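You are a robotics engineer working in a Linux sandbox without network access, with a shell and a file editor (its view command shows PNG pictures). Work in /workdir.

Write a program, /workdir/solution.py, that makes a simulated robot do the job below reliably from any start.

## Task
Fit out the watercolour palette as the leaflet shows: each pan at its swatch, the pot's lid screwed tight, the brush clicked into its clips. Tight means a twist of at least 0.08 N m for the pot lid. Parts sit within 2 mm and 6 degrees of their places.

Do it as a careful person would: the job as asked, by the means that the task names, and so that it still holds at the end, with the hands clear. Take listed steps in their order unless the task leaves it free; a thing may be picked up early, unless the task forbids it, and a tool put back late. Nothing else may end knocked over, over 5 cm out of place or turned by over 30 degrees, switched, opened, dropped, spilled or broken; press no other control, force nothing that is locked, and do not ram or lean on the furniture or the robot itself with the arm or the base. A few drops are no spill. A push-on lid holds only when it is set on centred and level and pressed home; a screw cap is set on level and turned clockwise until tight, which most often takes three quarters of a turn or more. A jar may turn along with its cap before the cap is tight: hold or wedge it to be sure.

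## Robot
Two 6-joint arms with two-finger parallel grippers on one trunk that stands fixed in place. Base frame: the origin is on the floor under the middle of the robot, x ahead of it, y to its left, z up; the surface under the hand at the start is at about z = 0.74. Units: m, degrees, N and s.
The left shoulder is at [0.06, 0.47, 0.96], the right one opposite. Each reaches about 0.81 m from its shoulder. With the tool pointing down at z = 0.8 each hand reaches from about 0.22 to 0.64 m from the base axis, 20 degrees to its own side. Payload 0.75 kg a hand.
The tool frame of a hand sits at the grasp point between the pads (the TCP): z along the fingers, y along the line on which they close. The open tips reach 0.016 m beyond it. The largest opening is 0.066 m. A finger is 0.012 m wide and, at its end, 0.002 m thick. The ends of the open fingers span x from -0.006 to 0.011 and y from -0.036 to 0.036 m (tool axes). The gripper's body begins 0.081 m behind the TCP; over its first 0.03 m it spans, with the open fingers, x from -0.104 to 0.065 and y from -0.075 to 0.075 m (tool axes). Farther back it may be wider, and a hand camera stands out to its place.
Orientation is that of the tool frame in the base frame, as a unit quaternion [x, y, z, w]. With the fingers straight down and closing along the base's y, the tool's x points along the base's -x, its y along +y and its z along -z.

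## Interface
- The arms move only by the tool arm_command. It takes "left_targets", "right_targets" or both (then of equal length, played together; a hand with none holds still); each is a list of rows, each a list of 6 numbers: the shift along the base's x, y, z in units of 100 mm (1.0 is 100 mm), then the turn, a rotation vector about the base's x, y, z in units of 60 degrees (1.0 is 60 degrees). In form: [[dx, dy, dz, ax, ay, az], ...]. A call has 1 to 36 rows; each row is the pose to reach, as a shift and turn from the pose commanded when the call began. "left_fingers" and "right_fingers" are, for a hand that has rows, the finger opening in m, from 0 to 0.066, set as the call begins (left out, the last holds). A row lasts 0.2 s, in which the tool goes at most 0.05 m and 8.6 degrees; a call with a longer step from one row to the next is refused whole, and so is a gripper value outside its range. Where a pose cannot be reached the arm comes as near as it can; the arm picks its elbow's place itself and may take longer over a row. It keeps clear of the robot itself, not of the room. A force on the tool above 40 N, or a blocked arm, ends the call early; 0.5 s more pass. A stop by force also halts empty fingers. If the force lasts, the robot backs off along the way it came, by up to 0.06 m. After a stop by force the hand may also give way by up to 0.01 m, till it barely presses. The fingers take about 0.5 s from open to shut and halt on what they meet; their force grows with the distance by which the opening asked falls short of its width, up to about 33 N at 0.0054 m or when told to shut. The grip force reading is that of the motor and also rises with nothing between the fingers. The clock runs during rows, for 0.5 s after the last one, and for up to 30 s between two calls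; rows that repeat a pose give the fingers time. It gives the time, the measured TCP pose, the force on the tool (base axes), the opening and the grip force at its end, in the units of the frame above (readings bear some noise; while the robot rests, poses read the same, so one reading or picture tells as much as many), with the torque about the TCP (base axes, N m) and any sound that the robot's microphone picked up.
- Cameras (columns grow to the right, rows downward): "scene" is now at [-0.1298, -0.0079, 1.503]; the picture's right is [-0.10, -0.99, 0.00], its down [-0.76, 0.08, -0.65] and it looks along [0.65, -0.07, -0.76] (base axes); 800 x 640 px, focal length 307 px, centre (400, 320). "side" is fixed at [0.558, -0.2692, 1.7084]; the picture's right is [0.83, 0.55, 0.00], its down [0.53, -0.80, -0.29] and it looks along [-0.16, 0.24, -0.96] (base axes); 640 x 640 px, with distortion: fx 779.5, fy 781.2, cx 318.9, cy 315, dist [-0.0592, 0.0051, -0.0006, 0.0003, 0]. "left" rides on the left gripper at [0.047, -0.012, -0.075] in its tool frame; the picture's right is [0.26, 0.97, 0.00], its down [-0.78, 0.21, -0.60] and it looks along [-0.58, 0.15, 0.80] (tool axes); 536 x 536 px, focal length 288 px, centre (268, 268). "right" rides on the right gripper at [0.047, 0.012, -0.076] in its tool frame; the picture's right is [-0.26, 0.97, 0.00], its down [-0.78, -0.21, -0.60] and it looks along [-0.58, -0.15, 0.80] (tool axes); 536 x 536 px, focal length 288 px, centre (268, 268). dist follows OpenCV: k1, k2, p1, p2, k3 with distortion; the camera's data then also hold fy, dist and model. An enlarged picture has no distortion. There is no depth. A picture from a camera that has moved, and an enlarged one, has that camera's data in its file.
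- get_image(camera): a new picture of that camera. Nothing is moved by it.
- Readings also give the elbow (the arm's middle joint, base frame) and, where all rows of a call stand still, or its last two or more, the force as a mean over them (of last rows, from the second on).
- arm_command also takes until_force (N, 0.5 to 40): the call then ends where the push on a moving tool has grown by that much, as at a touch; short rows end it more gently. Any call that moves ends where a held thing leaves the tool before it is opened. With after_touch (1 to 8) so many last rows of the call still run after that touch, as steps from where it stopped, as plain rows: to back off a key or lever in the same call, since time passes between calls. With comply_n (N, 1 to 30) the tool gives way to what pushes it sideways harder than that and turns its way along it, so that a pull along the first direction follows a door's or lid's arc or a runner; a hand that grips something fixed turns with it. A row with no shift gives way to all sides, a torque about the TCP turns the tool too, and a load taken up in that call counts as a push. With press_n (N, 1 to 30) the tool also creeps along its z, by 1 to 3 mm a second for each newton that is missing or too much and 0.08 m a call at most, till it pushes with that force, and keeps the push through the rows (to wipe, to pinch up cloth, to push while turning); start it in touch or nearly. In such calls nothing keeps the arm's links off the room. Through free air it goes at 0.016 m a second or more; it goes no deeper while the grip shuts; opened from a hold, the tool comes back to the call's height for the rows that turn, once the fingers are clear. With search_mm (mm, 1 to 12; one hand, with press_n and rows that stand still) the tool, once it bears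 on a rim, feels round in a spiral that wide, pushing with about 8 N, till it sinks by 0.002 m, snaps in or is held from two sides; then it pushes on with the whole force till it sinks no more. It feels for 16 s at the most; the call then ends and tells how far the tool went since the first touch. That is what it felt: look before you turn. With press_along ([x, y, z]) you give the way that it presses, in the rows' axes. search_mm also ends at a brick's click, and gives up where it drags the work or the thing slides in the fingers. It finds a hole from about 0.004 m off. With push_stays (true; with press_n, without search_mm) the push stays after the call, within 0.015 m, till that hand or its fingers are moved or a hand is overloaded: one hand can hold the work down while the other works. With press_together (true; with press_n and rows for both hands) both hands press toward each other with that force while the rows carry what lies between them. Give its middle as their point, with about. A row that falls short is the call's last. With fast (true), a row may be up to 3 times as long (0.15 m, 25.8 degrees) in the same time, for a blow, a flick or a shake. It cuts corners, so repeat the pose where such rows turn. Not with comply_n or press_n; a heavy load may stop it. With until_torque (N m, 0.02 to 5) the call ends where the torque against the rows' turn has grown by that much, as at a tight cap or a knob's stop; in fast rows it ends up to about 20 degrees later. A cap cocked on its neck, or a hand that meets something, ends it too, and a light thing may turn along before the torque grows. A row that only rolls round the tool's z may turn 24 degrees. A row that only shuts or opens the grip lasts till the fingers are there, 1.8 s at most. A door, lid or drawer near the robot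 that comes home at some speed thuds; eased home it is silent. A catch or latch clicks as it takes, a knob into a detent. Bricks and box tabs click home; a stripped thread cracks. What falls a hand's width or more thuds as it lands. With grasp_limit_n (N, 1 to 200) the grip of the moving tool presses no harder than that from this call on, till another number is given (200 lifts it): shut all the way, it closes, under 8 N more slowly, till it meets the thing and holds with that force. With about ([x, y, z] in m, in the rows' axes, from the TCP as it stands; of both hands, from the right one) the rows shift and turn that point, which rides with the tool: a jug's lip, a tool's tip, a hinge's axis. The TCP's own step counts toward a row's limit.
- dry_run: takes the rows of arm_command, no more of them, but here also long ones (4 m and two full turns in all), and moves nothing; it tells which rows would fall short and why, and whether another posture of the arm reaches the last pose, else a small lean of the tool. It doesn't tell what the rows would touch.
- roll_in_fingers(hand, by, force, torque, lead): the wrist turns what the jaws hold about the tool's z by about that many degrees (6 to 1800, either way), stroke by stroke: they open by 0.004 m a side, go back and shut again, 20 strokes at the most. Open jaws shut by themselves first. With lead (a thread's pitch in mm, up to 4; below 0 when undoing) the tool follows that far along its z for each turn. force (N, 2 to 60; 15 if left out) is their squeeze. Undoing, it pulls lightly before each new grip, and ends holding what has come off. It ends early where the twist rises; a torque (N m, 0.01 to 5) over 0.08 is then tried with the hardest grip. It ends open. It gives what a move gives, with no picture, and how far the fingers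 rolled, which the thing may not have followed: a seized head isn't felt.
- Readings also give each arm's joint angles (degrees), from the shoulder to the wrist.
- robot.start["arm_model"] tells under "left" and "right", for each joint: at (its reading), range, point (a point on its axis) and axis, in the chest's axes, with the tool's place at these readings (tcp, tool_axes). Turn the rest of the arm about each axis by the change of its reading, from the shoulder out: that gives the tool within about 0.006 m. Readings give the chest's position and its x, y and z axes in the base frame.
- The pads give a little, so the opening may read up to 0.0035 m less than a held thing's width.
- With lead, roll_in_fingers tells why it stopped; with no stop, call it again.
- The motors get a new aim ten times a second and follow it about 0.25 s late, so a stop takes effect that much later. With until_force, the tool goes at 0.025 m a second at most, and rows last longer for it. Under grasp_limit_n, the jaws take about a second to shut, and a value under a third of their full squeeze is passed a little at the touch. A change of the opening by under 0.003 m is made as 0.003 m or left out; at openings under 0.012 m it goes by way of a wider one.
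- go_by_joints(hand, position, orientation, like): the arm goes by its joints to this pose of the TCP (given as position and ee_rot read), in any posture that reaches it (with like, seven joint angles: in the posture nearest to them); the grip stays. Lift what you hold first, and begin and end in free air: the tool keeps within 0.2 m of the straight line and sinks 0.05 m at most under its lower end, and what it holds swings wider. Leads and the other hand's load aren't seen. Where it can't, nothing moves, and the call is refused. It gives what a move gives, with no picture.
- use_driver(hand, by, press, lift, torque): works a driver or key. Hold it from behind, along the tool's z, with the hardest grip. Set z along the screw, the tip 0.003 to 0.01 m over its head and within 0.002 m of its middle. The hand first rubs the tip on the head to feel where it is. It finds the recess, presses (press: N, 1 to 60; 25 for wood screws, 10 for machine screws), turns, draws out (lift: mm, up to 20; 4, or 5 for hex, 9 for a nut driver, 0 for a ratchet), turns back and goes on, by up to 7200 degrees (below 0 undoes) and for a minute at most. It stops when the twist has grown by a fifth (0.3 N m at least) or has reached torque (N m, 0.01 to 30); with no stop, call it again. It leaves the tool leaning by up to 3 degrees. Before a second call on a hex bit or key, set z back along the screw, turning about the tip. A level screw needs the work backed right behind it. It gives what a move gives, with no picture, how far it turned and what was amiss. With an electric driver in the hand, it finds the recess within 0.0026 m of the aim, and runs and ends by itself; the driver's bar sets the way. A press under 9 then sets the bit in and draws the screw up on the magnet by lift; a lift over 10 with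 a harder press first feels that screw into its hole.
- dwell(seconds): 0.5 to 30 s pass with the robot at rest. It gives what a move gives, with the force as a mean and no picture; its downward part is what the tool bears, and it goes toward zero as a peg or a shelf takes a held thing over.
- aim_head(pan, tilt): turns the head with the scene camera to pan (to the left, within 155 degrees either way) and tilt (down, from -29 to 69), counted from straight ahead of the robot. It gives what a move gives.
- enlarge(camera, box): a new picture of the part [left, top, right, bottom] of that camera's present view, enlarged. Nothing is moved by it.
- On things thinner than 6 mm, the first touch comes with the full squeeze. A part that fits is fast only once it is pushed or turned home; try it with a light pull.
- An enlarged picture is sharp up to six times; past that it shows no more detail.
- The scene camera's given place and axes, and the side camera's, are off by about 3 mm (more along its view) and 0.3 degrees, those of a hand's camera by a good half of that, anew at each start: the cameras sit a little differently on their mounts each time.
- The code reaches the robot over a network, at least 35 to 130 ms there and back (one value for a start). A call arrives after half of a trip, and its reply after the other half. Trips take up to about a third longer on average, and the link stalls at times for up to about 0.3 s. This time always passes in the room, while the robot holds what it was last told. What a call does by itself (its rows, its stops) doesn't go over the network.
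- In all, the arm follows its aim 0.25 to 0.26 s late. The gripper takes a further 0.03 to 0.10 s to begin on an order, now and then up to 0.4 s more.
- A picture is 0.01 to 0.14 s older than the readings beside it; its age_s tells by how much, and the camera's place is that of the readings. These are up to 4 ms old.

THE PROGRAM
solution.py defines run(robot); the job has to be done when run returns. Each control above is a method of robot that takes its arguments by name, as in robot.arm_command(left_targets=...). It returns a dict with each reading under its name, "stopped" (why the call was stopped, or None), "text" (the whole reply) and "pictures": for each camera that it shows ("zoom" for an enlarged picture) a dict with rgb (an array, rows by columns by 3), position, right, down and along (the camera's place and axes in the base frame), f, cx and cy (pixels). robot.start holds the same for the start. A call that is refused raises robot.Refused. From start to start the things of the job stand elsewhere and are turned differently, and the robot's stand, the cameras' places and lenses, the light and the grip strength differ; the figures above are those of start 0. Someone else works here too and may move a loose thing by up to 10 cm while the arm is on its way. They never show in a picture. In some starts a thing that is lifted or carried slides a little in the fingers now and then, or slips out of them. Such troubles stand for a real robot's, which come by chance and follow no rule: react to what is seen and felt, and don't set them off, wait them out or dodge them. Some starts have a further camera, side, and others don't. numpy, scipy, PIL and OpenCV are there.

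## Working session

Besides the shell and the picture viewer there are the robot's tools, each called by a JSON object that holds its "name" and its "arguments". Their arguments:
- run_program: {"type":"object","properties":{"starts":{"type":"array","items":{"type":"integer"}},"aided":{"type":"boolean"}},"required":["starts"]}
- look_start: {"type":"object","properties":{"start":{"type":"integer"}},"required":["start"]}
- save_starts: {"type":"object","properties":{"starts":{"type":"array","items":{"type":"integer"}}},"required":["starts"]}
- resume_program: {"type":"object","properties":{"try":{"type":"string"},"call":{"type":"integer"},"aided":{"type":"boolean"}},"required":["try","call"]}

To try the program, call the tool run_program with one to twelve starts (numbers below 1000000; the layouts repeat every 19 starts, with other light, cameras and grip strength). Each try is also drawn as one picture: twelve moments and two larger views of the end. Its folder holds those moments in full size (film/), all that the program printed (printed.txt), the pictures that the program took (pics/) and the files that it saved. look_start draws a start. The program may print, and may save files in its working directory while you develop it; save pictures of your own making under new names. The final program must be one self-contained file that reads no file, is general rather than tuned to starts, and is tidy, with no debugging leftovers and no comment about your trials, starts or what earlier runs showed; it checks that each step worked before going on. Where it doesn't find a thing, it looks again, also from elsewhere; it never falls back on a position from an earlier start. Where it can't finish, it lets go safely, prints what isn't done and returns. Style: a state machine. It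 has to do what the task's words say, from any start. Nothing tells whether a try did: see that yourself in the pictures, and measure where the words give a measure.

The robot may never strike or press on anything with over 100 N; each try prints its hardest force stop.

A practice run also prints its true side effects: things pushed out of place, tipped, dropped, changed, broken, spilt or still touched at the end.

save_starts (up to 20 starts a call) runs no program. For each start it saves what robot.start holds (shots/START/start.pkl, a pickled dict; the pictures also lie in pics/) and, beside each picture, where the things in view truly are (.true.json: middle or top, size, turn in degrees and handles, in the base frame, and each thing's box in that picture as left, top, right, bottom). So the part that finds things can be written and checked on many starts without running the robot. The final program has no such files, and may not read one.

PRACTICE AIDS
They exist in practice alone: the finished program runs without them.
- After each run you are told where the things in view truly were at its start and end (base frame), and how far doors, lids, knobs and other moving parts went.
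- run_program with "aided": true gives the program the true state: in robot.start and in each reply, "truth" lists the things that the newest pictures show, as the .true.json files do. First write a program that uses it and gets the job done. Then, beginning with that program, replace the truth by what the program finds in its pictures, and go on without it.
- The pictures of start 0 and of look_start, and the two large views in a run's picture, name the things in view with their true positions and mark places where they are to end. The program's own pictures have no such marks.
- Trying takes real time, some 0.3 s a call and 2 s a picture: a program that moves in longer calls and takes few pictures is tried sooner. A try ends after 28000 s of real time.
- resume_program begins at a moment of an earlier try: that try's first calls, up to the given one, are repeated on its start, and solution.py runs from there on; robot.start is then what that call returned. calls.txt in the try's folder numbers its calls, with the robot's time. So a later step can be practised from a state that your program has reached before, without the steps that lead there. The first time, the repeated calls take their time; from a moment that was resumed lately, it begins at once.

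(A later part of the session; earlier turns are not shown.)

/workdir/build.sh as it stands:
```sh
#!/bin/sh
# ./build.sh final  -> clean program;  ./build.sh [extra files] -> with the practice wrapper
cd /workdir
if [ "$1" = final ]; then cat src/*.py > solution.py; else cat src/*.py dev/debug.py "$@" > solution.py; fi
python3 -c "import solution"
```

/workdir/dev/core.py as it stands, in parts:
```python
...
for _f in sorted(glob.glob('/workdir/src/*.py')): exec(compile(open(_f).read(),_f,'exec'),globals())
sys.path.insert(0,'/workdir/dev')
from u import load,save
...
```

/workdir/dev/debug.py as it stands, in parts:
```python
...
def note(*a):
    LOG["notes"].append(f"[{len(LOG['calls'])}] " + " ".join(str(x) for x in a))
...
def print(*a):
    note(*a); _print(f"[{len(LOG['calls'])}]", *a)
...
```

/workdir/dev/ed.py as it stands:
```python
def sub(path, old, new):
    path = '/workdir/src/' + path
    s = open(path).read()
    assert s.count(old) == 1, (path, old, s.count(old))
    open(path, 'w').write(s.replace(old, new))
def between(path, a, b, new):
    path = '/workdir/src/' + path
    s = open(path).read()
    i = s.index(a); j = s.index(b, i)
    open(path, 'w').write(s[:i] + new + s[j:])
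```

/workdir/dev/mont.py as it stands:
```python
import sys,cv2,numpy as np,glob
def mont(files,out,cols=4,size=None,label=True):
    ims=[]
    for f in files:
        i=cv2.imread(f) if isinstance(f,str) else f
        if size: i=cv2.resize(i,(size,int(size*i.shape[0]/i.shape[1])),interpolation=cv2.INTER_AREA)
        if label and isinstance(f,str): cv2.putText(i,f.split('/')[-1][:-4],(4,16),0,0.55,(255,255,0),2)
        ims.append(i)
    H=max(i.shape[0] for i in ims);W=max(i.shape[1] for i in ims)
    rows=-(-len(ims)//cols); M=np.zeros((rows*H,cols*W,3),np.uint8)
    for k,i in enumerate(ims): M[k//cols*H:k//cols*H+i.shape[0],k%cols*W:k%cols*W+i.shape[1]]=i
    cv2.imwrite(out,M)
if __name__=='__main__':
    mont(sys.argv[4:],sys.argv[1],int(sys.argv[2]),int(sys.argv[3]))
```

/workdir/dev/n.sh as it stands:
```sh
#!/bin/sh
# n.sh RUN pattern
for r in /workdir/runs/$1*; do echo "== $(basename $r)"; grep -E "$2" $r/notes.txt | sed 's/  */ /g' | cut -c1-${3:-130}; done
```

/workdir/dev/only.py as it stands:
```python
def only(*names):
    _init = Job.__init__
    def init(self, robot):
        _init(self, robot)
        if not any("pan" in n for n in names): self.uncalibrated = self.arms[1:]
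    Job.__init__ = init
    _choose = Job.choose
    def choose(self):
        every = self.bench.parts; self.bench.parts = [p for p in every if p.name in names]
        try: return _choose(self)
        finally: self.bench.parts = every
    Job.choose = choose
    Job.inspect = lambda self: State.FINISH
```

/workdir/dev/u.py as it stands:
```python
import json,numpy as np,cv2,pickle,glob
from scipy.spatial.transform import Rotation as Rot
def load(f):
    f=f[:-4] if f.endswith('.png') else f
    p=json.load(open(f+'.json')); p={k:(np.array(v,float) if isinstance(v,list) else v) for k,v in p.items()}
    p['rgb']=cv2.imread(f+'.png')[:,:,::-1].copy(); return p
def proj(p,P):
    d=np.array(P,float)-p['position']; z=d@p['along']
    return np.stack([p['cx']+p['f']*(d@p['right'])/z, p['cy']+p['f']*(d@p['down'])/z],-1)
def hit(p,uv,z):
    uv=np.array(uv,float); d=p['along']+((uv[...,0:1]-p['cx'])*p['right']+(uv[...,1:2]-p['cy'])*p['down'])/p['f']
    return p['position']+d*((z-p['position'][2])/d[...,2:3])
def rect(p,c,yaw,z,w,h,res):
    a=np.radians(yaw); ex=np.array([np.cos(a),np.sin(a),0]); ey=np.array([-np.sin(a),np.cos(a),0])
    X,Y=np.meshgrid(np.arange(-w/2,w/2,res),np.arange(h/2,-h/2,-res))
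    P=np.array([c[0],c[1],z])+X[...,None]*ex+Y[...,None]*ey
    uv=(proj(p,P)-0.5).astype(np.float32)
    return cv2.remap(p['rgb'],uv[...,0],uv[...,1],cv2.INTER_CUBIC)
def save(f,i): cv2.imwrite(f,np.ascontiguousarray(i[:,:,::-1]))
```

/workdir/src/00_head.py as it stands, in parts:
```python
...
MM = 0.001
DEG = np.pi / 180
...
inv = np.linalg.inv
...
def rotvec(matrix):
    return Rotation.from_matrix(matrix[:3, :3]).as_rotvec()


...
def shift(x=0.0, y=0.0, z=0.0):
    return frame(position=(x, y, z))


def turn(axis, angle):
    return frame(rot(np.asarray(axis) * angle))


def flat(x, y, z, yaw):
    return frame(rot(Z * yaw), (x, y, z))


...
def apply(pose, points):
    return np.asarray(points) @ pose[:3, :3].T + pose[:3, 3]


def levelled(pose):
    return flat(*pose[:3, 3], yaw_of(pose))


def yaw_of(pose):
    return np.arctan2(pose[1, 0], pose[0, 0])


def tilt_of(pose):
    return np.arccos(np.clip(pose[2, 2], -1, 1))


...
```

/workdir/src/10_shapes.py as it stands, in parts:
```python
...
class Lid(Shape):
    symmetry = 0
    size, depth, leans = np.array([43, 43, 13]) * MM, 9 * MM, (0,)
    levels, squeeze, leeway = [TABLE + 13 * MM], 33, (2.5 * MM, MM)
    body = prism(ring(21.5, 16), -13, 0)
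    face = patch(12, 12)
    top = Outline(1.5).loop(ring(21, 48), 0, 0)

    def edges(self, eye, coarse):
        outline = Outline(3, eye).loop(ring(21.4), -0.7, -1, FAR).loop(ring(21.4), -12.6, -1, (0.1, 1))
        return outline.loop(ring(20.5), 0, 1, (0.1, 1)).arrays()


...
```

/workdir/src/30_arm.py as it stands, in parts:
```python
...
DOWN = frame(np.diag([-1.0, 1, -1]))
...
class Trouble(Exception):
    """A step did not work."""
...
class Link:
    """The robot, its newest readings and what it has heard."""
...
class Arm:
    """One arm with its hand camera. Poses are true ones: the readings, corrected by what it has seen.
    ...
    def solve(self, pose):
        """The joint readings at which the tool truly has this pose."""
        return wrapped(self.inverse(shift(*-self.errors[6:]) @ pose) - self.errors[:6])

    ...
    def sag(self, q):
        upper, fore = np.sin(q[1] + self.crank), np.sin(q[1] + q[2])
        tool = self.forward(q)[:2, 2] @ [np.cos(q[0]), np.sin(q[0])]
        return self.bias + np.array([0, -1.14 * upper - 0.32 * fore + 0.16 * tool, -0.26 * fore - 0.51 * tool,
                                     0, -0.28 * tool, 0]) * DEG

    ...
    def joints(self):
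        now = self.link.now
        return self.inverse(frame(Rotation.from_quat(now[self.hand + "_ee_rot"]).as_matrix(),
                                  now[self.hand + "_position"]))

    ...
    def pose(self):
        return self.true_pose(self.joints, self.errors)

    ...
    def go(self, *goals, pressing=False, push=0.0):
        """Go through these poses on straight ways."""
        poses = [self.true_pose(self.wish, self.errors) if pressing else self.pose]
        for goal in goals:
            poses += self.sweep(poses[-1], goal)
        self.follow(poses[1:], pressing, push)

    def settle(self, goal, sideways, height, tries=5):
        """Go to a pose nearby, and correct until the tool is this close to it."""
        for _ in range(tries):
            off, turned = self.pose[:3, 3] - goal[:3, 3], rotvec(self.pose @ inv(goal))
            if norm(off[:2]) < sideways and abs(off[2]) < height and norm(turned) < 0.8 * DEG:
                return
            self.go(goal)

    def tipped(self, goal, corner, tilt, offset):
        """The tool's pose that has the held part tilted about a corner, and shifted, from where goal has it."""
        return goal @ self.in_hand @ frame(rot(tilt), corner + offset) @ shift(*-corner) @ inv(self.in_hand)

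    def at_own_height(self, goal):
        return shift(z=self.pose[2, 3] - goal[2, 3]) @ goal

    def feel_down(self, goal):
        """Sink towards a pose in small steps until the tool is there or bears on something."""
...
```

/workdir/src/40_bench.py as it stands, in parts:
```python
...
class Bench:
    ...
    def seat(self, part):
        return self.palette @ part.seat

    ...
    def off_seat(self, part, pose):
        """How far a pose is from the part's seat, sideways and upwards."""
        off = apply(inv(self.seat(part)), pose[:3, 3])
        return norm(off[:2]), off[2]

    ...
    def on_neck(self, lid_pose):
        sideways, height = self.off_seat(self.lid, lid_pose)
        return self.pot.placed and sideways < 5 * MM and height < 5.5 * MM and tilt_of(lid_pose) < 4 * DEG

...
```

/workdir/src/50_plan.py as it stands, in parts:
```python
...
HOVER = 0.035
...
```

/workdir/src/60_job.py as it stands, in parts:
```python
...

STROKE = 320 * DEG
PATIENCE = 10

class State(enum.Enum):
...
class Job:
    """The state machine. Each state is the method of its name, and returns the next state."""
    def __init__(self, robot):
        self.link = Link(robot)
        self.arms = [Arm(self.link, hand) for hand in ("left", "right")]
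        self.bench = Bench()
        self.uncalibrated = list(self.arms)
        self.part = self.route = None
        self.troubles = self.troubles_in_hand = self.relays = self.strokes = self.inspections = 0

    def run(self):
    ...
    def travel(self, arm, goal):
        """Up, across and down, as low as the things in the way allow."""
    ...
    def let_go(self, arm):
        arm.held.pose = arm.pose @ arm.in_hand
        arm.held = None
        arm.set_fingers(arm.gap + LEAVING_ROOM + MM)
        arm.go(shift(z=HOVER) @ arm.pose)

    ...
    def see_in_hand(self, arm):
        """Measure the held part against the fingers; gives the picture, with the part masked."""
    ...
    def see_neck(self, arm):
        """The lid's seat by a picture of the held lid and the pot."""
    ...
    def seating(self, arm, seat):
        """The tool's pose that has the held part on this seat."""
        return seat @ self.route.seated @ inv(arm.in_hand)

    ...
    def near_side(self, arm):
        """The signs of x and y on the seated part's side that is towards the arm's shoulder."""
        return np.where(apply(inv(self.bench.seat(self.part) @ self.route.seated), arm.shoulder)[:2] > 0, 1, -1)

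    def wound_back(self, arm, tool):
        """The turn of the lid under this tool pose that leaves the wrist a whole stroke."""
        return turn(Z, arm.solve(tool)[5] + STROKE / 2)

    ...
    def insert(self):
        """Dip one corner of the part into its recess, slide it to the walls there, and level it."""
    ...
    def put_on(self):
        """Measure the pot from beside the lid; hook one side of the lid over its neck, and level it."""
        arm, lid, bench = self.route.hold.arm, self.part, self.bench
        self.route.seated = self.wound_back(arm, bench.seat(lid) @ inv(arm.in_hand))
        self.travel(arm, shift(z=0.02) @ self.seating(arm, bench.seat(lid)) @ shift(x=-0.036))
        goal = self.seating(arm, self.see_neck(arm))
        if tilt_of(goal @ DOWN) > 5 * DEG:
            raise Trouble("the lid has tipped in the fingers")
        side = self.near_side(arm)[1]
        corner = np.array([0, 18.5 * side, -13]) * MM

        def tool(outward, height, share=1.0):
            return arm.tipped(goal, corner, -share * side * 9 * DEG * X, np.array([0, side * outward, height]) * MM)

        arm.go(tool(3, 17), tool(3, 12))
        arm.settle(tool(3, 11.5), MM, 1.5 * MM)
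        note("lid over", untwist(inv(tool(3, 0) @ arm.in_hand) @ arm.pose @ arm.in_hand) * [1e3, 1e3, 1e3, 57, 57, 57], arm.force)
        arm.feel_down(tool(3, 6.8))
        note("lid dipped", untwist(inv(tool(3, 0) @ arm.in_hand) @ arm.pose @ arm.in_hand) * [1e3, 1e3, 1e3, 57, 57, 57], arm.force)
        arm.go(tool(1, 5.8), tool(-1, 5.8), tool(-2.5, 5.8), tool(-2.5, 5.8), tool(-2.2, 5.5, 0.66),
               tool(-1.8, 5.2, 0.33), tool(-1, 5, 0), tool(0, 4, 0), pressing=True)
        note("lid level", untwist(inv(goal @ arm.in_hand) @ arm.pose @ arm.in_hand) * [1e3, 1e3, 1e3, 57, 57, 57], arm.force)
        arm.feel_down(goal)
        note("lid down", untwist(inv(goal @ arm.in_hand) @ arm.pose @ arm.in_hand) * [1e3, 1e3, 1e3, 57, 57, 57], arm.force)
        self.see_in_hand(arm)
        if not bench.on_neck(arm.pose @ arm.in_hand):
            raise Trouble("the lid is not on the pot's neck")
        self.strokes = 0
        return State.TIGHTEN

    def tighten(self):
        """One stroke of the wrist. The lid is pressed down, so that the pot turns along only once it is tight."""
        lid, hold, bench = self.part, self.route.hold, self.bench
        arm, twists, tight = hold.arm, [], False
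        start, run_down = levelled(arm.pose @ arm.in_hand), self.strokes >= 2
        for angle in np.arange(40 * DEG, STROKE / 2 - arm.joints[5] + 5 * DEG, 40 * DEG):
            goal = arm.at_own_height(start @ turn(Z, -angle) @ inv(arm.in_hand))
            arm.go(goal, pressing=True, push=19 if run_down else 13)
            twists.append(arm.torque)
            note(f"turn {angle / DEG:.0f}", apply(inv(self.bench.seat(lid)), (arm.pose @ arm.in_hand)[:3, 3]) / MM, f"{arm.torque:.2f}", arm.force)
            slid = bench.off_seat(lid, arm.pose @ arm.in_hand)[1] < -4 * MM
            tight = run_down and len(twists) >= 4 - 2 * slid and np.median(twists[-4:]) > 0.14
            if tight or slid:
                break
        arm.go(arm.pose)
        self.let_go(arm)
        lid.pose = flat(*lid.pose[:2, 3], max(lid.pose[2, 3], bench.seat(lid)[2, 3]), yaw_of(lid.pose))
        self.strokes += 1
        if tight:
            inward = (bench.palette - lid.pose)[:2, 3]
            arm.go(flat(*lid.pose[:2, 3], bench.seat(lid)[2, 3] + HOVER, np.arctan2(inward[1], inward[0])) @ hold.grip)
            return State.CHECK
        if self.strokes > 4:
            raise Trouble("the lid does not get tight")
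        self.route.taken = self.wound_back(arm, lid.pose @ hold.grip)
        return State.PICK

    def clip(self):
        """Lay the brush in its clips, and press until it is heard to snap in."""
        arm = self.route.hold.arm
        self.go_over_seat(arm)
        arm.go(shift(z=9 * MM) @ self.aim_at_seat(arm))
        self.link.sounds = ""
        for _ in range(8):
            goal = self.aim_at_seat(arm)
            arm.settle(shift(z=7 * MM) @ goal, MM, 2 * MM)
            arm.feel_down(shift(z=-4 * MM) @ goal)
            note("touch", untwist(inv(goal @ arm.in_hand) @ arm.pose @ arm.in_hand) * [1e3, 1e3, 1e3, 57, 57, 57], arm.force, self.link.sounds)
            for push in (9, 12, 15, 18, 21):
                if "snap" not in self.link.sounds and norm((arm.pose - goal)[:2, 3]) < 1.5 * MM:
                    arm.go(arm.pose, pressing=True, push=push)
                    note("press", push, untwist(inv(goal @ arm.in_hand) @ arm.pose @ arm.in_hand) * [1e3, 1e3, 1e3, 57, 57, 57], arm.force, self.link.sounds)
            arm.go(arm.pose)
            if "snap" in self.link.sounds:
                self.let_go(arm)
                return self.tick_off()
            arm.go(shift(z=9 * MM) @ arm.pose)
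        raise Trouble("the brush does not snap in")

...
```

```bash
cd /workdir && dev/n.sh 021 "lid |neck|turn |check"
```

```text
== 021_start0
[25] check pot 0.94 [-0.42 -0.01 0.64] 0.2
[25] plan lid right lean 0 x0 cost 0.0 [ 314.69 -332.74 753.56] 
[38] in hand lid 0.97 0.85 [ 0.08 -0.04 0.08 -0.21 0.26 -0. ]
[38] neck 0.92 0.95 [-0.37 0.66 0.7 -0.04 0.01 -0. ]
[42] lid over [ 1.02 -1.94 11.78 0. -0.48 0.27] -3.0
[45] lid dipped [ 0.05 -0.62 5.06 0.19 -0.18 0.31] 1.9
[46] lid level [-1.45 -0.49 8.29 -0.18 0.35 -0. ] 9.7
[47] lid down [-1.07 -0.82 8.3 -0.07 0.33 -0.11] 9.4
[48] in hand lid 0.94 0.85 [ 0.23 0.03 0.13 0.2 -2.34 -0. ]
[48] put_on: the lid is not on the pot's neck
[55] plan lid right lean 0 x0 cost 0.0 None 
[58] in hand lid 0.91 0.85 [ 0.07 -0.03 -0.16 -0.07 0.19 -0. ]
[58] neck 0.95 0.95 [-2.93 -0.5 0.56 0.01 0.02 -0. ]
[60] lid over [ 0.6 -1.63 10.03 0.12 -0.07 -0.14] 1.2
[62] lid dipped [-1.36 -0.99 5.87 -0.08 0.06 0.14] 2.8
[63] lid level [-2.33 0.45 8.54 -0.19 0.42 -0.38] 8.1
[65] lid down [-1.38 -0.24 8.75 0.12 0.23 -0.14] 11.1
[66] in hand lid 0.97 0.84 [ 0.32 0.02 -0.07 0.16 -2.17 0.01]
[66] put_on: the lid is not on the pot's neck
[73] plan lid right lean 0 x0 cost 4.0 None relay
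[84] plan lid right lean 0 x0 cost 0.0 [ 430.49 -319.21 753. ] 
[95] in hand lid 1.00 0.85 [-0.02 -0.02 -0.45 -0.26 -0.53 0. ]
[95] neck 0.84 0.98 [-2.37 -0.63 0.7 -0.02 0. -0. ]
[97] lid over [ 0.21 -2.15 11.24 0.01 -0.13 0.02] 2.8
[101] lid dipped [ 0.04 -1.01 4.43 -0.22 -0.09 0.16] 3.1
[102] lid level [-0.08 1.41 4.09 0.14 0.1 -0.03] 2.9
[104] lid down [-1.12 0.39 3.78 0.03 0.13 -0.14] 10.6
[105] in hand lid 0.88 0.85 [ 0.02 -0.08 0.11 -0.18 -0.74 0. ]
[106] turn 40 [0.24 1.31 3.27] -0.02 15.6
[107] turn 80 [0.69 0.93 2.9 ] 0.00 15.3
[108] turn 120 [0.61 0.53 2.42] 0.12 18.2
[109] turn 160 [0.49 0.08 2.06] 0.12 18.4
[110] turn 200 [-0.05 0.03 1.73] 0.03 20.0
[111] turn 240 [-0.43 -0.04 1.45] 0.09 18.0
[112] turn 280 [-0.84 0.35 0.9 ] -0.02 19.0
[113] turn 320 [-1. 0.7 0.65] 0.09 15.7
[126] turn 40 [0.14 1.24 0.97] 0.02 17.3
[127] turn 80 [0.37 0.84 0.55] 0.09 17.7
[128] turn 120 [0.64 0.45 0.12] 0.07 16.4
[129] turn 160 [-0.03 -0.19 -0.16] 0.10 20.0
[130] turn 200 [-0.26 -0.17 -0.47] 0.11 19.3
[131] turn 240 [-0.64 -0.23 -1.53] 0.29 19.1
[132] turn 280 [-0.62 -0.43 -2.64] 0.29 19.3
[133] turn 320 [-1.13 0.2 -2.7 ] 0.29 19.7
[146] turn 40 [-0.5 0.38 -3.44] 0.18 21.6
[147] turn 80 [ 0.12 0.5 -4.97] 0.32 23.1
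[152] check lid 0.97 [-0.98 -0.32 0.52] 0.7
== 021_start2
[27] check pot 0.92 [-0.74 0.28 0.64] 0.2
[27] plan lid right lean 0 x0 cost 0.0 [ 339.68 -320.28 752.96] 
[39] in hand lid 0.88 0.85 [-0.09 -0.04 0.2 0.11 -0.18 -0. ]
[39] neck 0.89 1.00 [-0.62 0.84 0.58 -0.05 0.04 -0. ]
[41] lid over [ 0.22 -1.56 9.94 0.14 -0.09 -0.05] -3.3
[44] lid dipped [-0.99 -0.81 5.72 0.2 0.14 -0.17] 2.2
[45] lid level [-0.25 -0.47 4.16 -0.05 -0.17 -0.17] 2.4
[48] lid down [-1.01 -0.38 3.57 -0.08 0.19 0.05] 13.0
[49] in hand lid 0.81 0.84 [ 0.1 0.06 -0.22 -0.05 -0.41 -0. ]
[50] turn 40 [-0. 1.11 3.27] 0.04 17.3
[51] turn 80 [0.41 1.02 3.16] 0.03 15.2
[52] turn 120 [0.47 0.7 2.78] 0.08 18.5
[53] turn 160 [0.15 0.35 2.2 ] 0.06 17.9
[54] turn 200 [-0.13 -0.05 1.71] 0.04 16.9
[55] turn 240 [-0.63 0.28 1.12] 0.03 18.9
[56] turn 280 [-0.92 0.47 0.71] -0.04 20.0
[57] turn 320 [-0.76 0.89 0.5 ] 0.01 18.1
[70] turn 40 [-0.23 0.8 0.68] 0.03 19.3
[71] turn 80 [0.19 0.8 0.4 ] 0.06 17.5
[72] turn 120 [0.25 0.64 0.1 ] 0.01 19.5
[73] turn 160 [ 0.06 0.33 -0.19] 0.05 20.2
[74] turn 200 [-0.17 0.17 -0.89] 0.07 19.6
[75] turn 240 [-0.58 -0.33 -3.01] 0.18 17.4
[76] turn 280 [-0.86 -0.39 -3.41] 0.21 20.4
[77] turn 320 [-0.89 -0.4 -4.51] 0.13 17.4
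[90] turn 40 [-0.15 -0.86 -5.21] 0.18 18.4
[101] turn 40 [-0.03 0.34 -1.84] 0.18 19.2
[102] turn 80 [ 2.55 1.75 -3.95] 0.26 21.0
[103] turn 120 [ 3.79 -1.02 -7.67] 0.23 23.0
[108] check lid 1.00 [-0.82 -0.58 0.56] 0.7
== 021_start6
[27] check pot 0.94 [ 0.22 -0.04 0.64] 0.4
[27] plan lid right lean 0 x0 cost 0.0 [ 356.55 -289.08 753.25] 
[37] in hand lid 0.79 0.85 [-0.26 -0.12 0.01 -0.24 -0.4 0. ]
[37] neck 0.91 1.00 [ 0.31 0.52 0.73 -0.03 0.04 -0. ]
[41] lid over [-0.32 -0.98 11.44 0.43 0. -0.35] -3.1
[43] lid dipped [ 0.71 -1.06 6.18 -0.32 -0.34 -0.23] 2.6
[44] lid level [ 0.34 0.41 3.73 -0.05 -0.11 0.15] 4.2
[46] lid down [-0.25 0.33 3.59 -0.07 0.14 0.04] 10.2
[47] in hand lid 0.85 0.85 [ 0.11 -0.03 -0.34 -0.13 0.12 -0. ]
[48] turn 40 [0.42 0.87 3.47] 0.05 15.6
[49] turn 80 [0.38 0.92 3.04] 0.02 18.3
[50] turn 120 [0.22 0.75 2.62] 0.01 18.6
[51] turn 160 [0.21 0.16 2.49] -0.02 18.8
[52] turn 200 [-0.41 -0.23 2.28] -0.04 17.3
[53] turn 240 [-1.02 -0.3 1.66] 0.00 17.6
[54] turn 280 [-1.55 0.17 1.38] 0.06 16.2
[55] turn 320 [-1.47 0.45 1.09] -0.01 15.7
[68] turn 40 [0.12 1.7 0.81] -0.06 18.7
[69] turn 80 [0.43 1.64 0.43] -0.01 18.6
[70] turn 120 [0.71 0.88 0.11] -0.01 21.0
[71] turn 160 [ 0.39 0.16 -0.28] 0.01 16.7
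[72] turn 200 [-0.45 -0.49 -0.58] 0.05 19.6
[73] turn 240 [-1.56 -1.34 -0.91] 0.13 16.9
[74] turn 280 [-1.99 -1.26 -1.41] 0.10 18.4
[75] turn 320 [-2.29 -0.2 -1.59] 0.20 17.1
[88] turn 40 [-0.7 0.2 -2.8] 0.15 20.9
[89] turn 80 [-0.43 0.22 -5.29] 0.16 20.4
[94] check lid 1.00 [-1.07 -0.76 0.57] 0.4
== 021_start9
[27] check pot 0.90 [-0.02 1.07 0.81] 0.5
[27] plan lid right lean 0 x0 cost 0.0 [ 403.1 -323.4 753.43] 
[41] in hand lid 0.88 0.85 [ 0.55 0.1 0.1 0.05 -0.09 0. ]
[41] neck 0.85 0.95 [-0. 1.28 0.75 -0.05 0.03 -0. ]
[43] lid over [ 0.34 -1.39 9.98 0.18 -0.42 -0.03] -4.0
[47] lid dipped [-0.71 -0.67 5.06 0.02 0.23 -0.03] 4.5
[48] lid level [ 0.04 -0.68 5.08 0.19 -0.1 0.22] 1.9
[51] lid down [-0.74 -0.53 3.58 -0.11 0.11 -0.15] 12.7
[52] in hand lid 0.88 0.85 [-0.01 -0.03 0.01 0.07 -0.64 0. ]
[53] turn 40 [-0.54 0.19 2.9 ] -0.03 15.8
[54] turn 80 [-0.05 -0.09 2.28] 0.02 17.5
[55] turn 120 [ 0.02 -0.51 1.96] 0.03 17.3
[56] turn 160 [-0.34 -0.78 1.54] 0.05 18.1
[57] turn 200 [-0.67 -0.73 0.55] 0.04 17.9
[58] turn 240 [-0.8 -0.81 0.15] 0.06 17.8
[59] turn 280 [-1.06 -0.48 -0.14] 0.06 18.3
[60] turn 320 [-0.9 -0.46 -0.35] 0.02 14.3
[74] turn 40 [-0.36 0.17 0.4 ] -0.06 17.7
[75] turn 80 [ 0.19 0.1 -0.1 ] -0.02 19.3
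[76] turn 120 [ 0.16 -0.37 -1.47] -0.04 18.5
[77] turn 160 [-0.23 -0.82 -2.25] 0.02 19.0
[78] turn 200 [-0.67 -0.68 -2.95] 0.07 17.8
[79] turn 240 [-0.95 -1.1 -4.01] 0.15 17.1
[92] turn 40 [ 0.16 0.1 -4.76] 0.10 18.1
[103] turn 40 [ 0.49 -1.94 -4.58] 0.19 15.5
[116] turn 40 [ 0.24 -1.8 -2.06] 0.12 20.0
[117] turn 80 [ 0.93 -1.9 -7.96] 0.17 12.1
[122] check lid 1.00 [ 0.82 -0.9 0.65] 0.3
```

```bash
cd /workdir && python3 - <<'EOF'
import sys; sys.path.insert(0,'/workdir/dev')
from ed import *
sub('10_shapes.py','(2.5 * MM, MM)','(2.5 * MM, 1.5 * MM)')
between('60_job.py','    def tighten(self):','    def clip(self):','''    def tighten(self):
        """One stroke of the wrist. The lid is pressed down, so that the pot turns along only once it is tight."""
        lid, hold, bench = self.part, self.route.hold, self.bench
        arm, start, tight = hold.arm, levelled(hold.arm.pose @ hold.arm.in_hand), False
        for angle in np.arange(STEP, STROKE / 2 - arm.joints[5] + 5 * DEG, STEP):
            run_down = len(self.twists) - THREAD // STEP
            goal = arm.at_own_height(start @ turn(Z, -angle) @ inv(arm.in_hand))
            arm.go(goal, pressing=True, push=14 if run_down >= 0 else 10)
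            self.twists.append(arm.torque)
            note(f"turn {angle / DEG:.0f}", apply(inv(self.bench.seat(lid)), (arm.pose @ arm.in_hand)[:3, 3]) / MM, f"{arm.torque:.2f}", arm.force)
            tight = run_down >= 2 and np.median(self.twists[-3:]) > TIGHT
            if tight or bench.off_seat(lid, arm.pose @ arm.in_hand)[1] < -4 * MM:
                break
        arm.go(arm.pose)
        self.let_go(arm)
        lid.pose = flat(*lid.pose[:2, 3], max(lid.pose[2, 3], bench.seat(lid)[2, 3]), yaw_of(lid.pose))
        if tight:
            inward = (bench.palette - lid.pose)[:2, 3]
            arm.go(flat(*lid.pose[:2, 3], bench.seat(lid)[2, 3] + HOVER, np.arctan2(inward[1], inward[0])) @ hold.grip)
            return State.CHECK
        if len(self.twists) * STEP > 3 * THREAD:
            raise Trouble("the lid does not get tight")
        self.route.taken = self.wound_back(arm, lid.pose @ hold.grip)
        return State.PICK

''')
sub('60_job.py','STROKE = 320 * DEG\n','STROKE, STEP, THREAD = 320 * DEG, 40 * DEG, 540 * DEG\nTIGHT = 0.11\n')
sub('60_job.py','        self.strokes = 0\n','        self.twists = []\n')
sub('60_job.py','self.relays = self.strokes = self.inspections = 0\n','self.relays = self.inspections = 0\n        self.twists = []\n')
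EOF
cat > dev/x7.py <<'EOF'
only("pot", "lid")
RNG = np.random.default_rng(1); CNT = [0]
def put_on(self):
    arm, lid, bench = self.route.hold.arm, self.part, self.bench
    while CNT[0] < 24:
        v = CNT[0] % 3; CNT[0] += 1
        self.route.seated = turn(Z, arm.solve(bench.seat(lid) @ inv(arm.in_hand))[5] + (160 if v == 0 else 90) * DEG)
        self.travel(arm, shift(z=0.02) @ self.seating(arm, bench.seat(lid)) @ shift(x=-0.036))
        true = self.seating(arm, self.see_neck(arm))
        if tilt_of(true @ DOWN) > 5 * DEG:
            self.troubles, self.troubles_in_hand = 0, 5; CNT[0] -= 1
            raise Trouble("the lid has tipped in the fingers")
        a = RNG.uniform(0, 6.28); e = np.array([np.cos(a), np.sin(a), 0]) * RNG.uniform(0.5, 1.3) * MM
        goal = true @ arm.in_hand @ shift(*e) @ inv(arm.in_hand)
        side = self.near_side(arm)[1]
        corner = np.array([0, 18.5 * side, -13]) * MM
        T = 9 if v < 2 else 6
        def tool(outward, height, share=1.0):
            return arm.tipped(goal, corner, -share * side * T * DEG * X, np.array([0, side * outward, height]) * MM)
        tr = []
        def log():
            p = inv(true @ arm.in_hand) @ arm.pose @ arm.in_hand
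            c = (apply(p, corner) - corner) / MM
            tr.append(f"{c[0]:.1f},{c[1] * side:.1f},{c[2]:.1f},F{arm.force:.0f}")
        arm.go(tool(3, 17), tool(3, 12))
        arm.settle(tool(3, 11.5), MM, 1.5 * MM)
        arm.feel_down(tool(3, 6.8)); log()
        arm.go(tool(1, 5), tool(-1, 4.5), tool(-2, 4), pressing=True); log()
        arm.go(tool(-2, 3.5, 0.75), tool(-1.8, 3.5, 0.5), pressing=True); log()
        arm.go(tool(-1.4, 3.5, 0.25), tool(-1, 3.3, 0), tool(0, 3, 0), pressing=True); log()
        h0 = arm.in_hand
        self.see_in_hand(arm)
        ok = bench.on_neck(arm.pose @ arm.in_hand)
        note("TRY", v, "ok " if ok else "BAD", f"e {e[0] / MM:.1f},{e[1] * side / MM:.1f} |", " ".join(tr), f"pitch {rotvec(arm.in_hand @ inv(h0))[1] / DEG:.1f}")
        arm.go(shift(z=15 * MM) @ arm.pose)
    return _put(self)
_put = Job.put_on
Job.put_on = put_on
EOF
./build.sh dev/only.py dev/x7.py
```

```text
(no output)
```

{"name": "run_program", "arguments": {"starts": [0,9], "aided": true}}

```text
start 0: the program ran to its end; ended at 791 s after 374 calls; force stops 0; side effects: none; picture: runs/022_start0/film.png
truly, at the start (base frame, m): watercolour palette middle [0.425, -0.052, 0.748], turned -90.0 degrees; paint pan middle [0.427, 0.194, 0.747], turned -132.0 degrees; paint pan middle [0.382, 0.134, 0.747], turned -66.0 degrees; paint pan middle [0.515, 0.13, 0.747], turned 42.0 degrees; paint pan middle [0.24, 0.167, 0.747], turned -173.0 degrees; paint pan middle [0.324, 0.186, 0.747], turned 129.0 degrees; paint pan middle [0.503, 0.217, 0.747], turned -152.0 degrees; paint pan middle [0.281, 0.253, 0.747], turned -100.0 degrees; paint pan middle [0.452, 0.117, 0.747], turned 52.0 degrees; mixing dish middle [0.52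, -0.226, 0.748], turned 1.0 degrees; water pot middle [0.397, -0.234, 0.759], turned -22.0 degrees; pot lid middle [0.31, -0.332, 0.746], turned 164.0 degrees; travel brush middle [0.239, -0.191, 0.752], turned -101.0 degrees; brush rest middle [0.24, -0.187, 0.746], turned -101.0 degrees; mould rib middle [0.282, 0.355, 0.747], turned -90.0 degrees; mould rib middle [0.282, 0.4, 0.747], turned -90.0 degrees
truly, at the end (base frame, m): watercolour palette middle [0.424, -0.053, 0.748], turned -90.0 degrees; paint pan middle [0.427, 0.194, 0.747], turned -132.0 degrees; paint pan middle [0.382, 0.134, 0.747], turned -66.0 degrees; paint pan middle [0.515, 0.13, 0.747], turned 42.0 degrees; paint pan middle [0.24, 0.167, 0.747], turned -173.0 degrees; paint pan middle [0.324, 0.186, 0.747], turned 129.0 degrees; paint pan middle [0.503, 0.217, 0.747], turned -152.0 degrees; paint pan middle [0.281, 0.253, 0.747], turned -100.0 degrees; paint pan middle [0.452, 0.117, 0.747], turned 52.0 degrees; mixing dish middle [0.52, -0.226, 0.748], turned 1.0 degrees; water pot middle [0.432, -0.323, 0.759], turned 45.0 degrees; pot lid middle [0.432, -0.323, 0.781], turned 167.0 degrees; travel brush middle [0.239, -0.191, 0.752], turned -101.0 degrees; mould rib middle [0.282, 0.445, 0.747], turned -90.0 degrees; mould rib middle [0.282, 0.4, 0.747], turned -90.0 degrees; mould rib middle [0.282, 0.49, 0.747], turned -90.0 degrees
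[90] put_on: the pot is not where it was
[98] put_on: the pot is not where it was
[111] pick: the lid is not where it was
[151] search: the lid is nowhere to be seen
[190] search: the lid is nowhere to be seen
[230] search: the lid is nowhere to be seen
[267] search: the lid is nowhere to be seen
[301] search: the lid is nowhere to be seen
[335] search: the lid is nowhere to be seen
[369] search: the lid is nowhere to be seen
[374] Not done: pan 1, pan 2, pan 3, pan 4, pan 5, pan 6, pan 7, pan 8, mixing dish, lid, brush

start 9: the program ran to its end; ended at 798 s after 353 calls; force stops 0; side effects: none; picture: runs/022_start9/film.png
truly, at the start (base frame, m): watercolour palette middle [0.42, -0.05, 0.748], turned -90.0 degrees; paint pan middle [0.42, 0.2, 0.747], turned -71.0 degrees; paint pan middle [0.391, 0.123, 0.747], turned 136.0 degrees; paint pan middle [0.552, 0.174, 0.747], turned -41.0 degrees; paint pan middle [0.231, 0.088, 0.747], turned 161.0 degrees; paint pan middle [0.246, 0.188, 0.747], turned -120.0 degrees; paint pan middle [0.518, 0.117, 0.747], turned 117.0 degrees; paint pan middle [0.255, 0.284, 0.747], turned 173.0 degrees; paint pan middle [0.487, 0.216, 0.747], turned 129.0 degrees; mixing dish middle [0.517, -0.285, 0.748], turned -122.0 degrees; water pot middle [0.407, -0.231, 0.759], turned -73.0 degrees; pot lid middle [0.399, -0.325, 0.746], turned 170.0 degrees; travel brush middle [0.232, -0.211, 0.752], turned -81.0 degrees; brush rest middle [0.232, -0.207, 0.746], turned -81.0 degrees; mould rib middle [0.282, 0.355, 0.747], turned -90.0 degrees; deckle frame middle [0.47, 0.405, 0.746], turned -90.0 degrees
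truly, at the end (base frame, m): watercolour palette middle [0.419, -0.051, 0.748], turned -90.0 degrees; paint pan middle [0.42, 0.2, 0.747], turned -71.0 degrees; paint pan middle [0.391, 0.123, 0.747], turned 136.0 degrees; paint pan middle [0.552, 0.174, 0.747], turned -41.0 degrees; paint pan middle [0.231, 0.088, 0.747], turned 161.0 degrees; paint pan middle [0.246, 0.188, 0.747], turned -120.0 degrees; paint pan middle [0.518, 0.117, 0.747], turned 117.0 degrees; paint pan middle [0.255, 0.284, 0.747], turned 173.0 degrees; paint pan middle [0.487, 0.216, 0.747], turned 129.0 degrees; mixing dish middle [0.517, -0.285, 0.748], turned -122.0 degrees; water pot middle [0.428, -0.323, 0.76], turned 56.0 degrees; pot lid middle [0.428, -0.323, 0.781], turned 168.0 degrees; travel brush middle [0.232, -0.211, 0.752], turned -81.0 degrees; mould rib middle [0.282, 0.445, 0.747], turned -90.0 degrees; mould rib middle [0.282, 0.4, 0.747], turned -90.0 degrees; mould rib middle [0.282, 0.49, 0.747], turned -90.0 degrees
[70] put_on: the pot is not where it was
[78] put_on: the pot is not where it was
[93] pick: the lid is not where it was
[133] search: the lid is nowhere to be seen
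[171] search: the lid is nowhere to be seen
[210] search: the lid is nowhere to be seen
[246] search: the lid is nowhere to be seen
[280] search: the lid is nowhere to be seen
[314] search: the lid is nowhere to be seen
[348] search: the lid is nowhere to be seen
[353] Not done: pan 1, pan 2, pan 3, pan 4, pan 5, pan 6, pan 7, pan 8, mixing dish, lid, brush
```

```bash
cd /workdir && dev/n.sh 022 "TRY|neck|put_on" 170
```

```text
== 022_start0
[36] neck 0.89 1.00 [ 0.41 0.16 0.63 -0.03 -0.01 -0. ]
[50] TRY 0 BAD e -1.3,-0.1 | -0.8,3.8,5.8,F4 -1.9,2.2,5.4,F5 -3.2,1.6,6.7,F4 -4.3,0.5,8.4,F9 pitch -3.1
[53] neck 0.88 0.94 [-0.31 0.44 1.35 -0.04 -0.01 -0. ]
[62] TRY 1 BAD e 0.8,1.0 | 1.3,3.8,5.7,F4 -1.3,0.4,6.7,F6 -1.6,-1.7,8.6,F8 -0.1,0.3,10.4,F0 pitch 0.1
[65] neck 0.89 0.95 [ 0.36 0.15 1.07 -0.02 0. -0. ]
[74] TRY 2 BAD e -0.3,0.8 | 0.8,2.8,6.6,F6 0.5,-0.4,7.3,F8 -0.7,-2.3,8.2,F7 -0.6,-1.6,9.3,F3 pitch 0.2
[77] neck 0.93 0.94 [-0.46 0.39 0.89 -0.04 0.01 -0. ]
[87] TRY 0 ok e 0.4,-0.7 | 1.3,2.2,6.1,F1 0.2,-1.6,4.3,F3 0.2,-1.9,4.2,F0 0.5,-1.1,4.1,F1 pitch -0.3
[90] neck 0.38 1.00 [ 2.47 -0.84 0.3 -0.01 -0. 0. ]
[90] put_on: the pot is not where it was
[98] neck 0.40 0.91 [ 1.56 -0.51 0.17 0.02 -0. 0. ]
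[98] put_on: the pot is not where it was
== 022_start9
[39] neck 0.89 1.00 [-0.42 0.97 0.45 -0.02 0.02 -0. ]
[53] TRY 0 BAD e -1.3,-0.1 | -0.4,2.6,5.2,F2 -0.9,-1.3,4.4,F3 -0.5,-1.2,4.9,F2 -0.5,-0.2,5.5,F1 pitch -0.2
[56] neck 0.92 1.00 [ 0.68 0.48 0.65 -0.04 -0.01 -0. ]
[67] TRY 1 BAD e 0.8,1.0 | 1.0,4.2,5.4,F5 0.4,-0.2,6.0,F5 1.2,1.3,3.5,F2 1.0,1.2,6.1,F-3 pitch 1.5
[70] neck 0.28 1.00 [ 4.24 -0.32 0.44 0.01 -0. -0. ]
[70] put_on: the pot is not where it was
[78] neck 0.33 1.00 [-1.12 3.37 0.24 -0.01 0.01 -0. ]
[78] put_on: the pot is not where it was
```

```bash
cd /workdir && cat > dev/t27.py <<'EOF'
from core import *
class FR:
    def __init__(s): s.start=pickle.load(open('/workdir/shots/0/start.pkl','rb'))
A={h:Arm(Link(FR()),h) for h in('left','right')}
def data(r,h):
    L=pickle.load(open(r+'/log.pkl','rb'));C=L['calls'];D=[];a=A[h]
    for p,e,n in zip(C,C[1:],C[2:]):
        if e['name']=='arm_command' and h+'_targets' in e['args'] and 'follow' in e['fn'] and not e['res']['stopped']:
            q0,q=p['arms'][h]['q'],e['arms'][h]['q'];aim=n['arms'][h]['aim'];w=e['arms'][h]['qw'];b=e['arms'][h]['bias']
            D.append(dict(n=e['n'],state=e['state'],fn=e['fn'],q=q,dq=q-q0,u=aim-a.sag(q)-q,slack=aim-w-a.sag(w)-b-e['arms'][h]['load'],err=q-w,rows=len(e['args'][h+'_targets']),held=e['arms'][h]['held'],F=e['res'][h+'_wrist_force'],bias=b))
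    return D
if __name__=='__main__':
  for r in sorted(sum((glob.glob(f'/workdir/runs/{x}*') for x in sys.argv[1:]),[])):
    for h in A:
        D=[d for d in data(r,h) if d['state'] in('pick','survey','calibrate','search','recover') or 'travel' in d['fn'] or 'settle' in d['fn'] or 'let_go' in d['fn']]
        if len(D)<15: continue
        o=[]
        for j in range(6):
            u=np.array([d['u'][j] for d in D])/DEG;s=np.array([d['slack'][j] for d in D])/Arm.PLAY[j];k=abs(s)>.9
            M=np.c_[np.ones(k.sum()),np.sign(s[k])];c=np.linalg.lstsq(M,u[k],rcond=None)[0];o.append(f"{c[0]:5.2f} {c[1]:4.2f} ±{np.std(u[k]-M@c):.2f}")
        print(os.path.basename(r),h[0],len(D),' | '.join(o))
EOF
python3 dev/t27.py 014 015 018 019 020 021 022
```

```text
Traceback (most recent call last):
  File "/workdir/dev/t27.py", line 15, in <module>
    D=[d for d in data(r,h) if d['state'] in('pick','survey','calibrate','search','recover') or 'travel' in d['fn'] or 'settle' in d['fn'] or 'let_go' in d['fn']]
                  ~~~~^^^^^
  File "/workdir/dev/t27.py", line 9, in data
    q0,q=p['arms'][h]['q'],e['arms'][h]['q'];aim=n['arms'][h]['aim'];w=e['arms'][h]['qw'];b=e['arms'][h]['bias']
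                                                 ~~~~~~~~~~~~^^^^^^^
KeyError: 'aim'
```

```bash
cd /workdir && python3 dev/t27.py 017 018 019 020 021 022
```

```text
Traceback (most recent call last):
  File "/workdir/dev/t27.py", line 15, in <module>
    D=[d for d in data(r,h) if d['state'] in('pick','survey','calibrate','search','recover') or 'travel' in d['fn'] or 'settle' in d['fn'] or 'let_go' in d['fn']]
                  ~~~~^^^^^
  File "/workdir/dev/t27.py", line 9, in data
    q0,q=p['arms'][h]['q'],e['arms'][h]['q'];aim=n['arms'][h]['aim'];w=e['arms'][h]['qw'];b=e['arms'][h]['bias']
                                                 ~~~~~~~~~~~~^^^^^^^
KeyError: 'aim'
```

```bash
cd /workdir && python3 dev/t27.py 019 020 021 022
```

```text
019_start0 r 16  0.13 0.09 ±0.12 |  0.01 0.77 ±0.16 |  0.06 0.41 ±0.29 | -0.27 0.15 ±0.13 | -0.27 0.08 ±0.27 |  0.45 0.14 ±0.18
019_start5 r 15  0.13 0.14 ±0.14 |  0.00 0.81 ±0.20 | -0.17 0.41 ±0.22 | -0.13 0.11 ±0.16 | -0.04 0.09 ±0.21 |  0.40 0.12 ±0.22
020_start0 l 76  0.02 0.11 ±0.18 |  0.08 0.84 ±0.52 |  0.17 0.39 ±0.51 | -0.23 0.23 ±0.40 | -0.27 0.20 ±0.38 |  0.01 0.19 ±0.43
020_start0 r 57  0.02 0.11 ±0.14 |  0.07 0.78 ±0.31 |  0.12 0.37 ±0.37 | -0.00 0.19 ±0.22 | -0.25 0.16 ±0.36 |  0.18 0.15 ±0.33
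020_start2 l 146  0.03 0.10 ±0.19 |  0.06 0.66 ±0.52 |  0.12 0.35 ±0.55 | -0.00 0.18 ±0.38 | -0.28 0.14 ±0.44 | -0.22 0.15 ±0.41
020_start2 r 215 -0.02 0.09 ±0.20 |  0.08 0.68 ±0.47 | -0.19 0.35 ±0.43 |  0.12 0.13 ±0.31 | -0.06 0.17 ±0.37 |  0.28 0.15 ±0.38
021_start0 r 50  0.06 0.08 ±0.13 |  0.02 0.60 ±0.47 |  0.15 0.24 ±0.34 |  0.01 0.17 ±0.22 | -0.33 0.03 ±0.34 |  0.21 0.09 ±0.35
021_start2 r 35  0.11 0.13 ±0.14 |  0.02 0.82 ±0.34 |  0.01 0.30 ±0.44 |  0.03 0.10 ±0.24 | -0.26 0.11 ±0.46 |  0.33 0.15 ±0.31
021_start6 r 31  0.04 0.05 ±0.13 |  0.06 0.60 ±0.36 |  0.02 0.25 ±0.28 |  0.04 0.08 ±0.21 | -0.29 -0.01 ±0.29 |  0.22 0.09 ±0.23
021_start9 r 44  0.03 0.17 ±0.19 | -0.05 0.78 ±0.34 |  0.04 0.33 ±0.45 |  0.05 0.16 ±0.26 | -0.20 0.15 ±0.40 |  0.19 0.21 ±0.31
022_start0 l 70  0.07 0.11 ±0.21 | -0.04 0.64 ±0.55 |  0.22 0.39 ±0.86 |  0.07 0.19 ±0.22 | -0.21 0.07 ±0.56 | -0.17 0.07 ±0.30
022_start0 r 144 -0.07 0.12 ±0.23 |  0.02 0.57 ±0.42 |  0.23 0.31 ±0.33 |  0.02 0.13 ±0.26 | -0.43 0.16 ±0.34 |  0.16 0.13 ±0.34
022_start9 l 70 -0.05 0.08 ±0.50 | -0.11 0.71 ±0.89 |  0.51 0.43 ±1.45 |  0.09 0.17 ±0.32 | -0.42 0.05 ±0.85 | -0.15 0.18 ±0.59
022_start9 r 126 -0.01 0.10 ±0.23 | -0.16 0.53 ±0.48 |  0.16 0.24 ±0.57 | -0.02 0.16 ±0.26 | -0.19 0.10 ±0.43 |  0.24 0.14 ±0.38
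```

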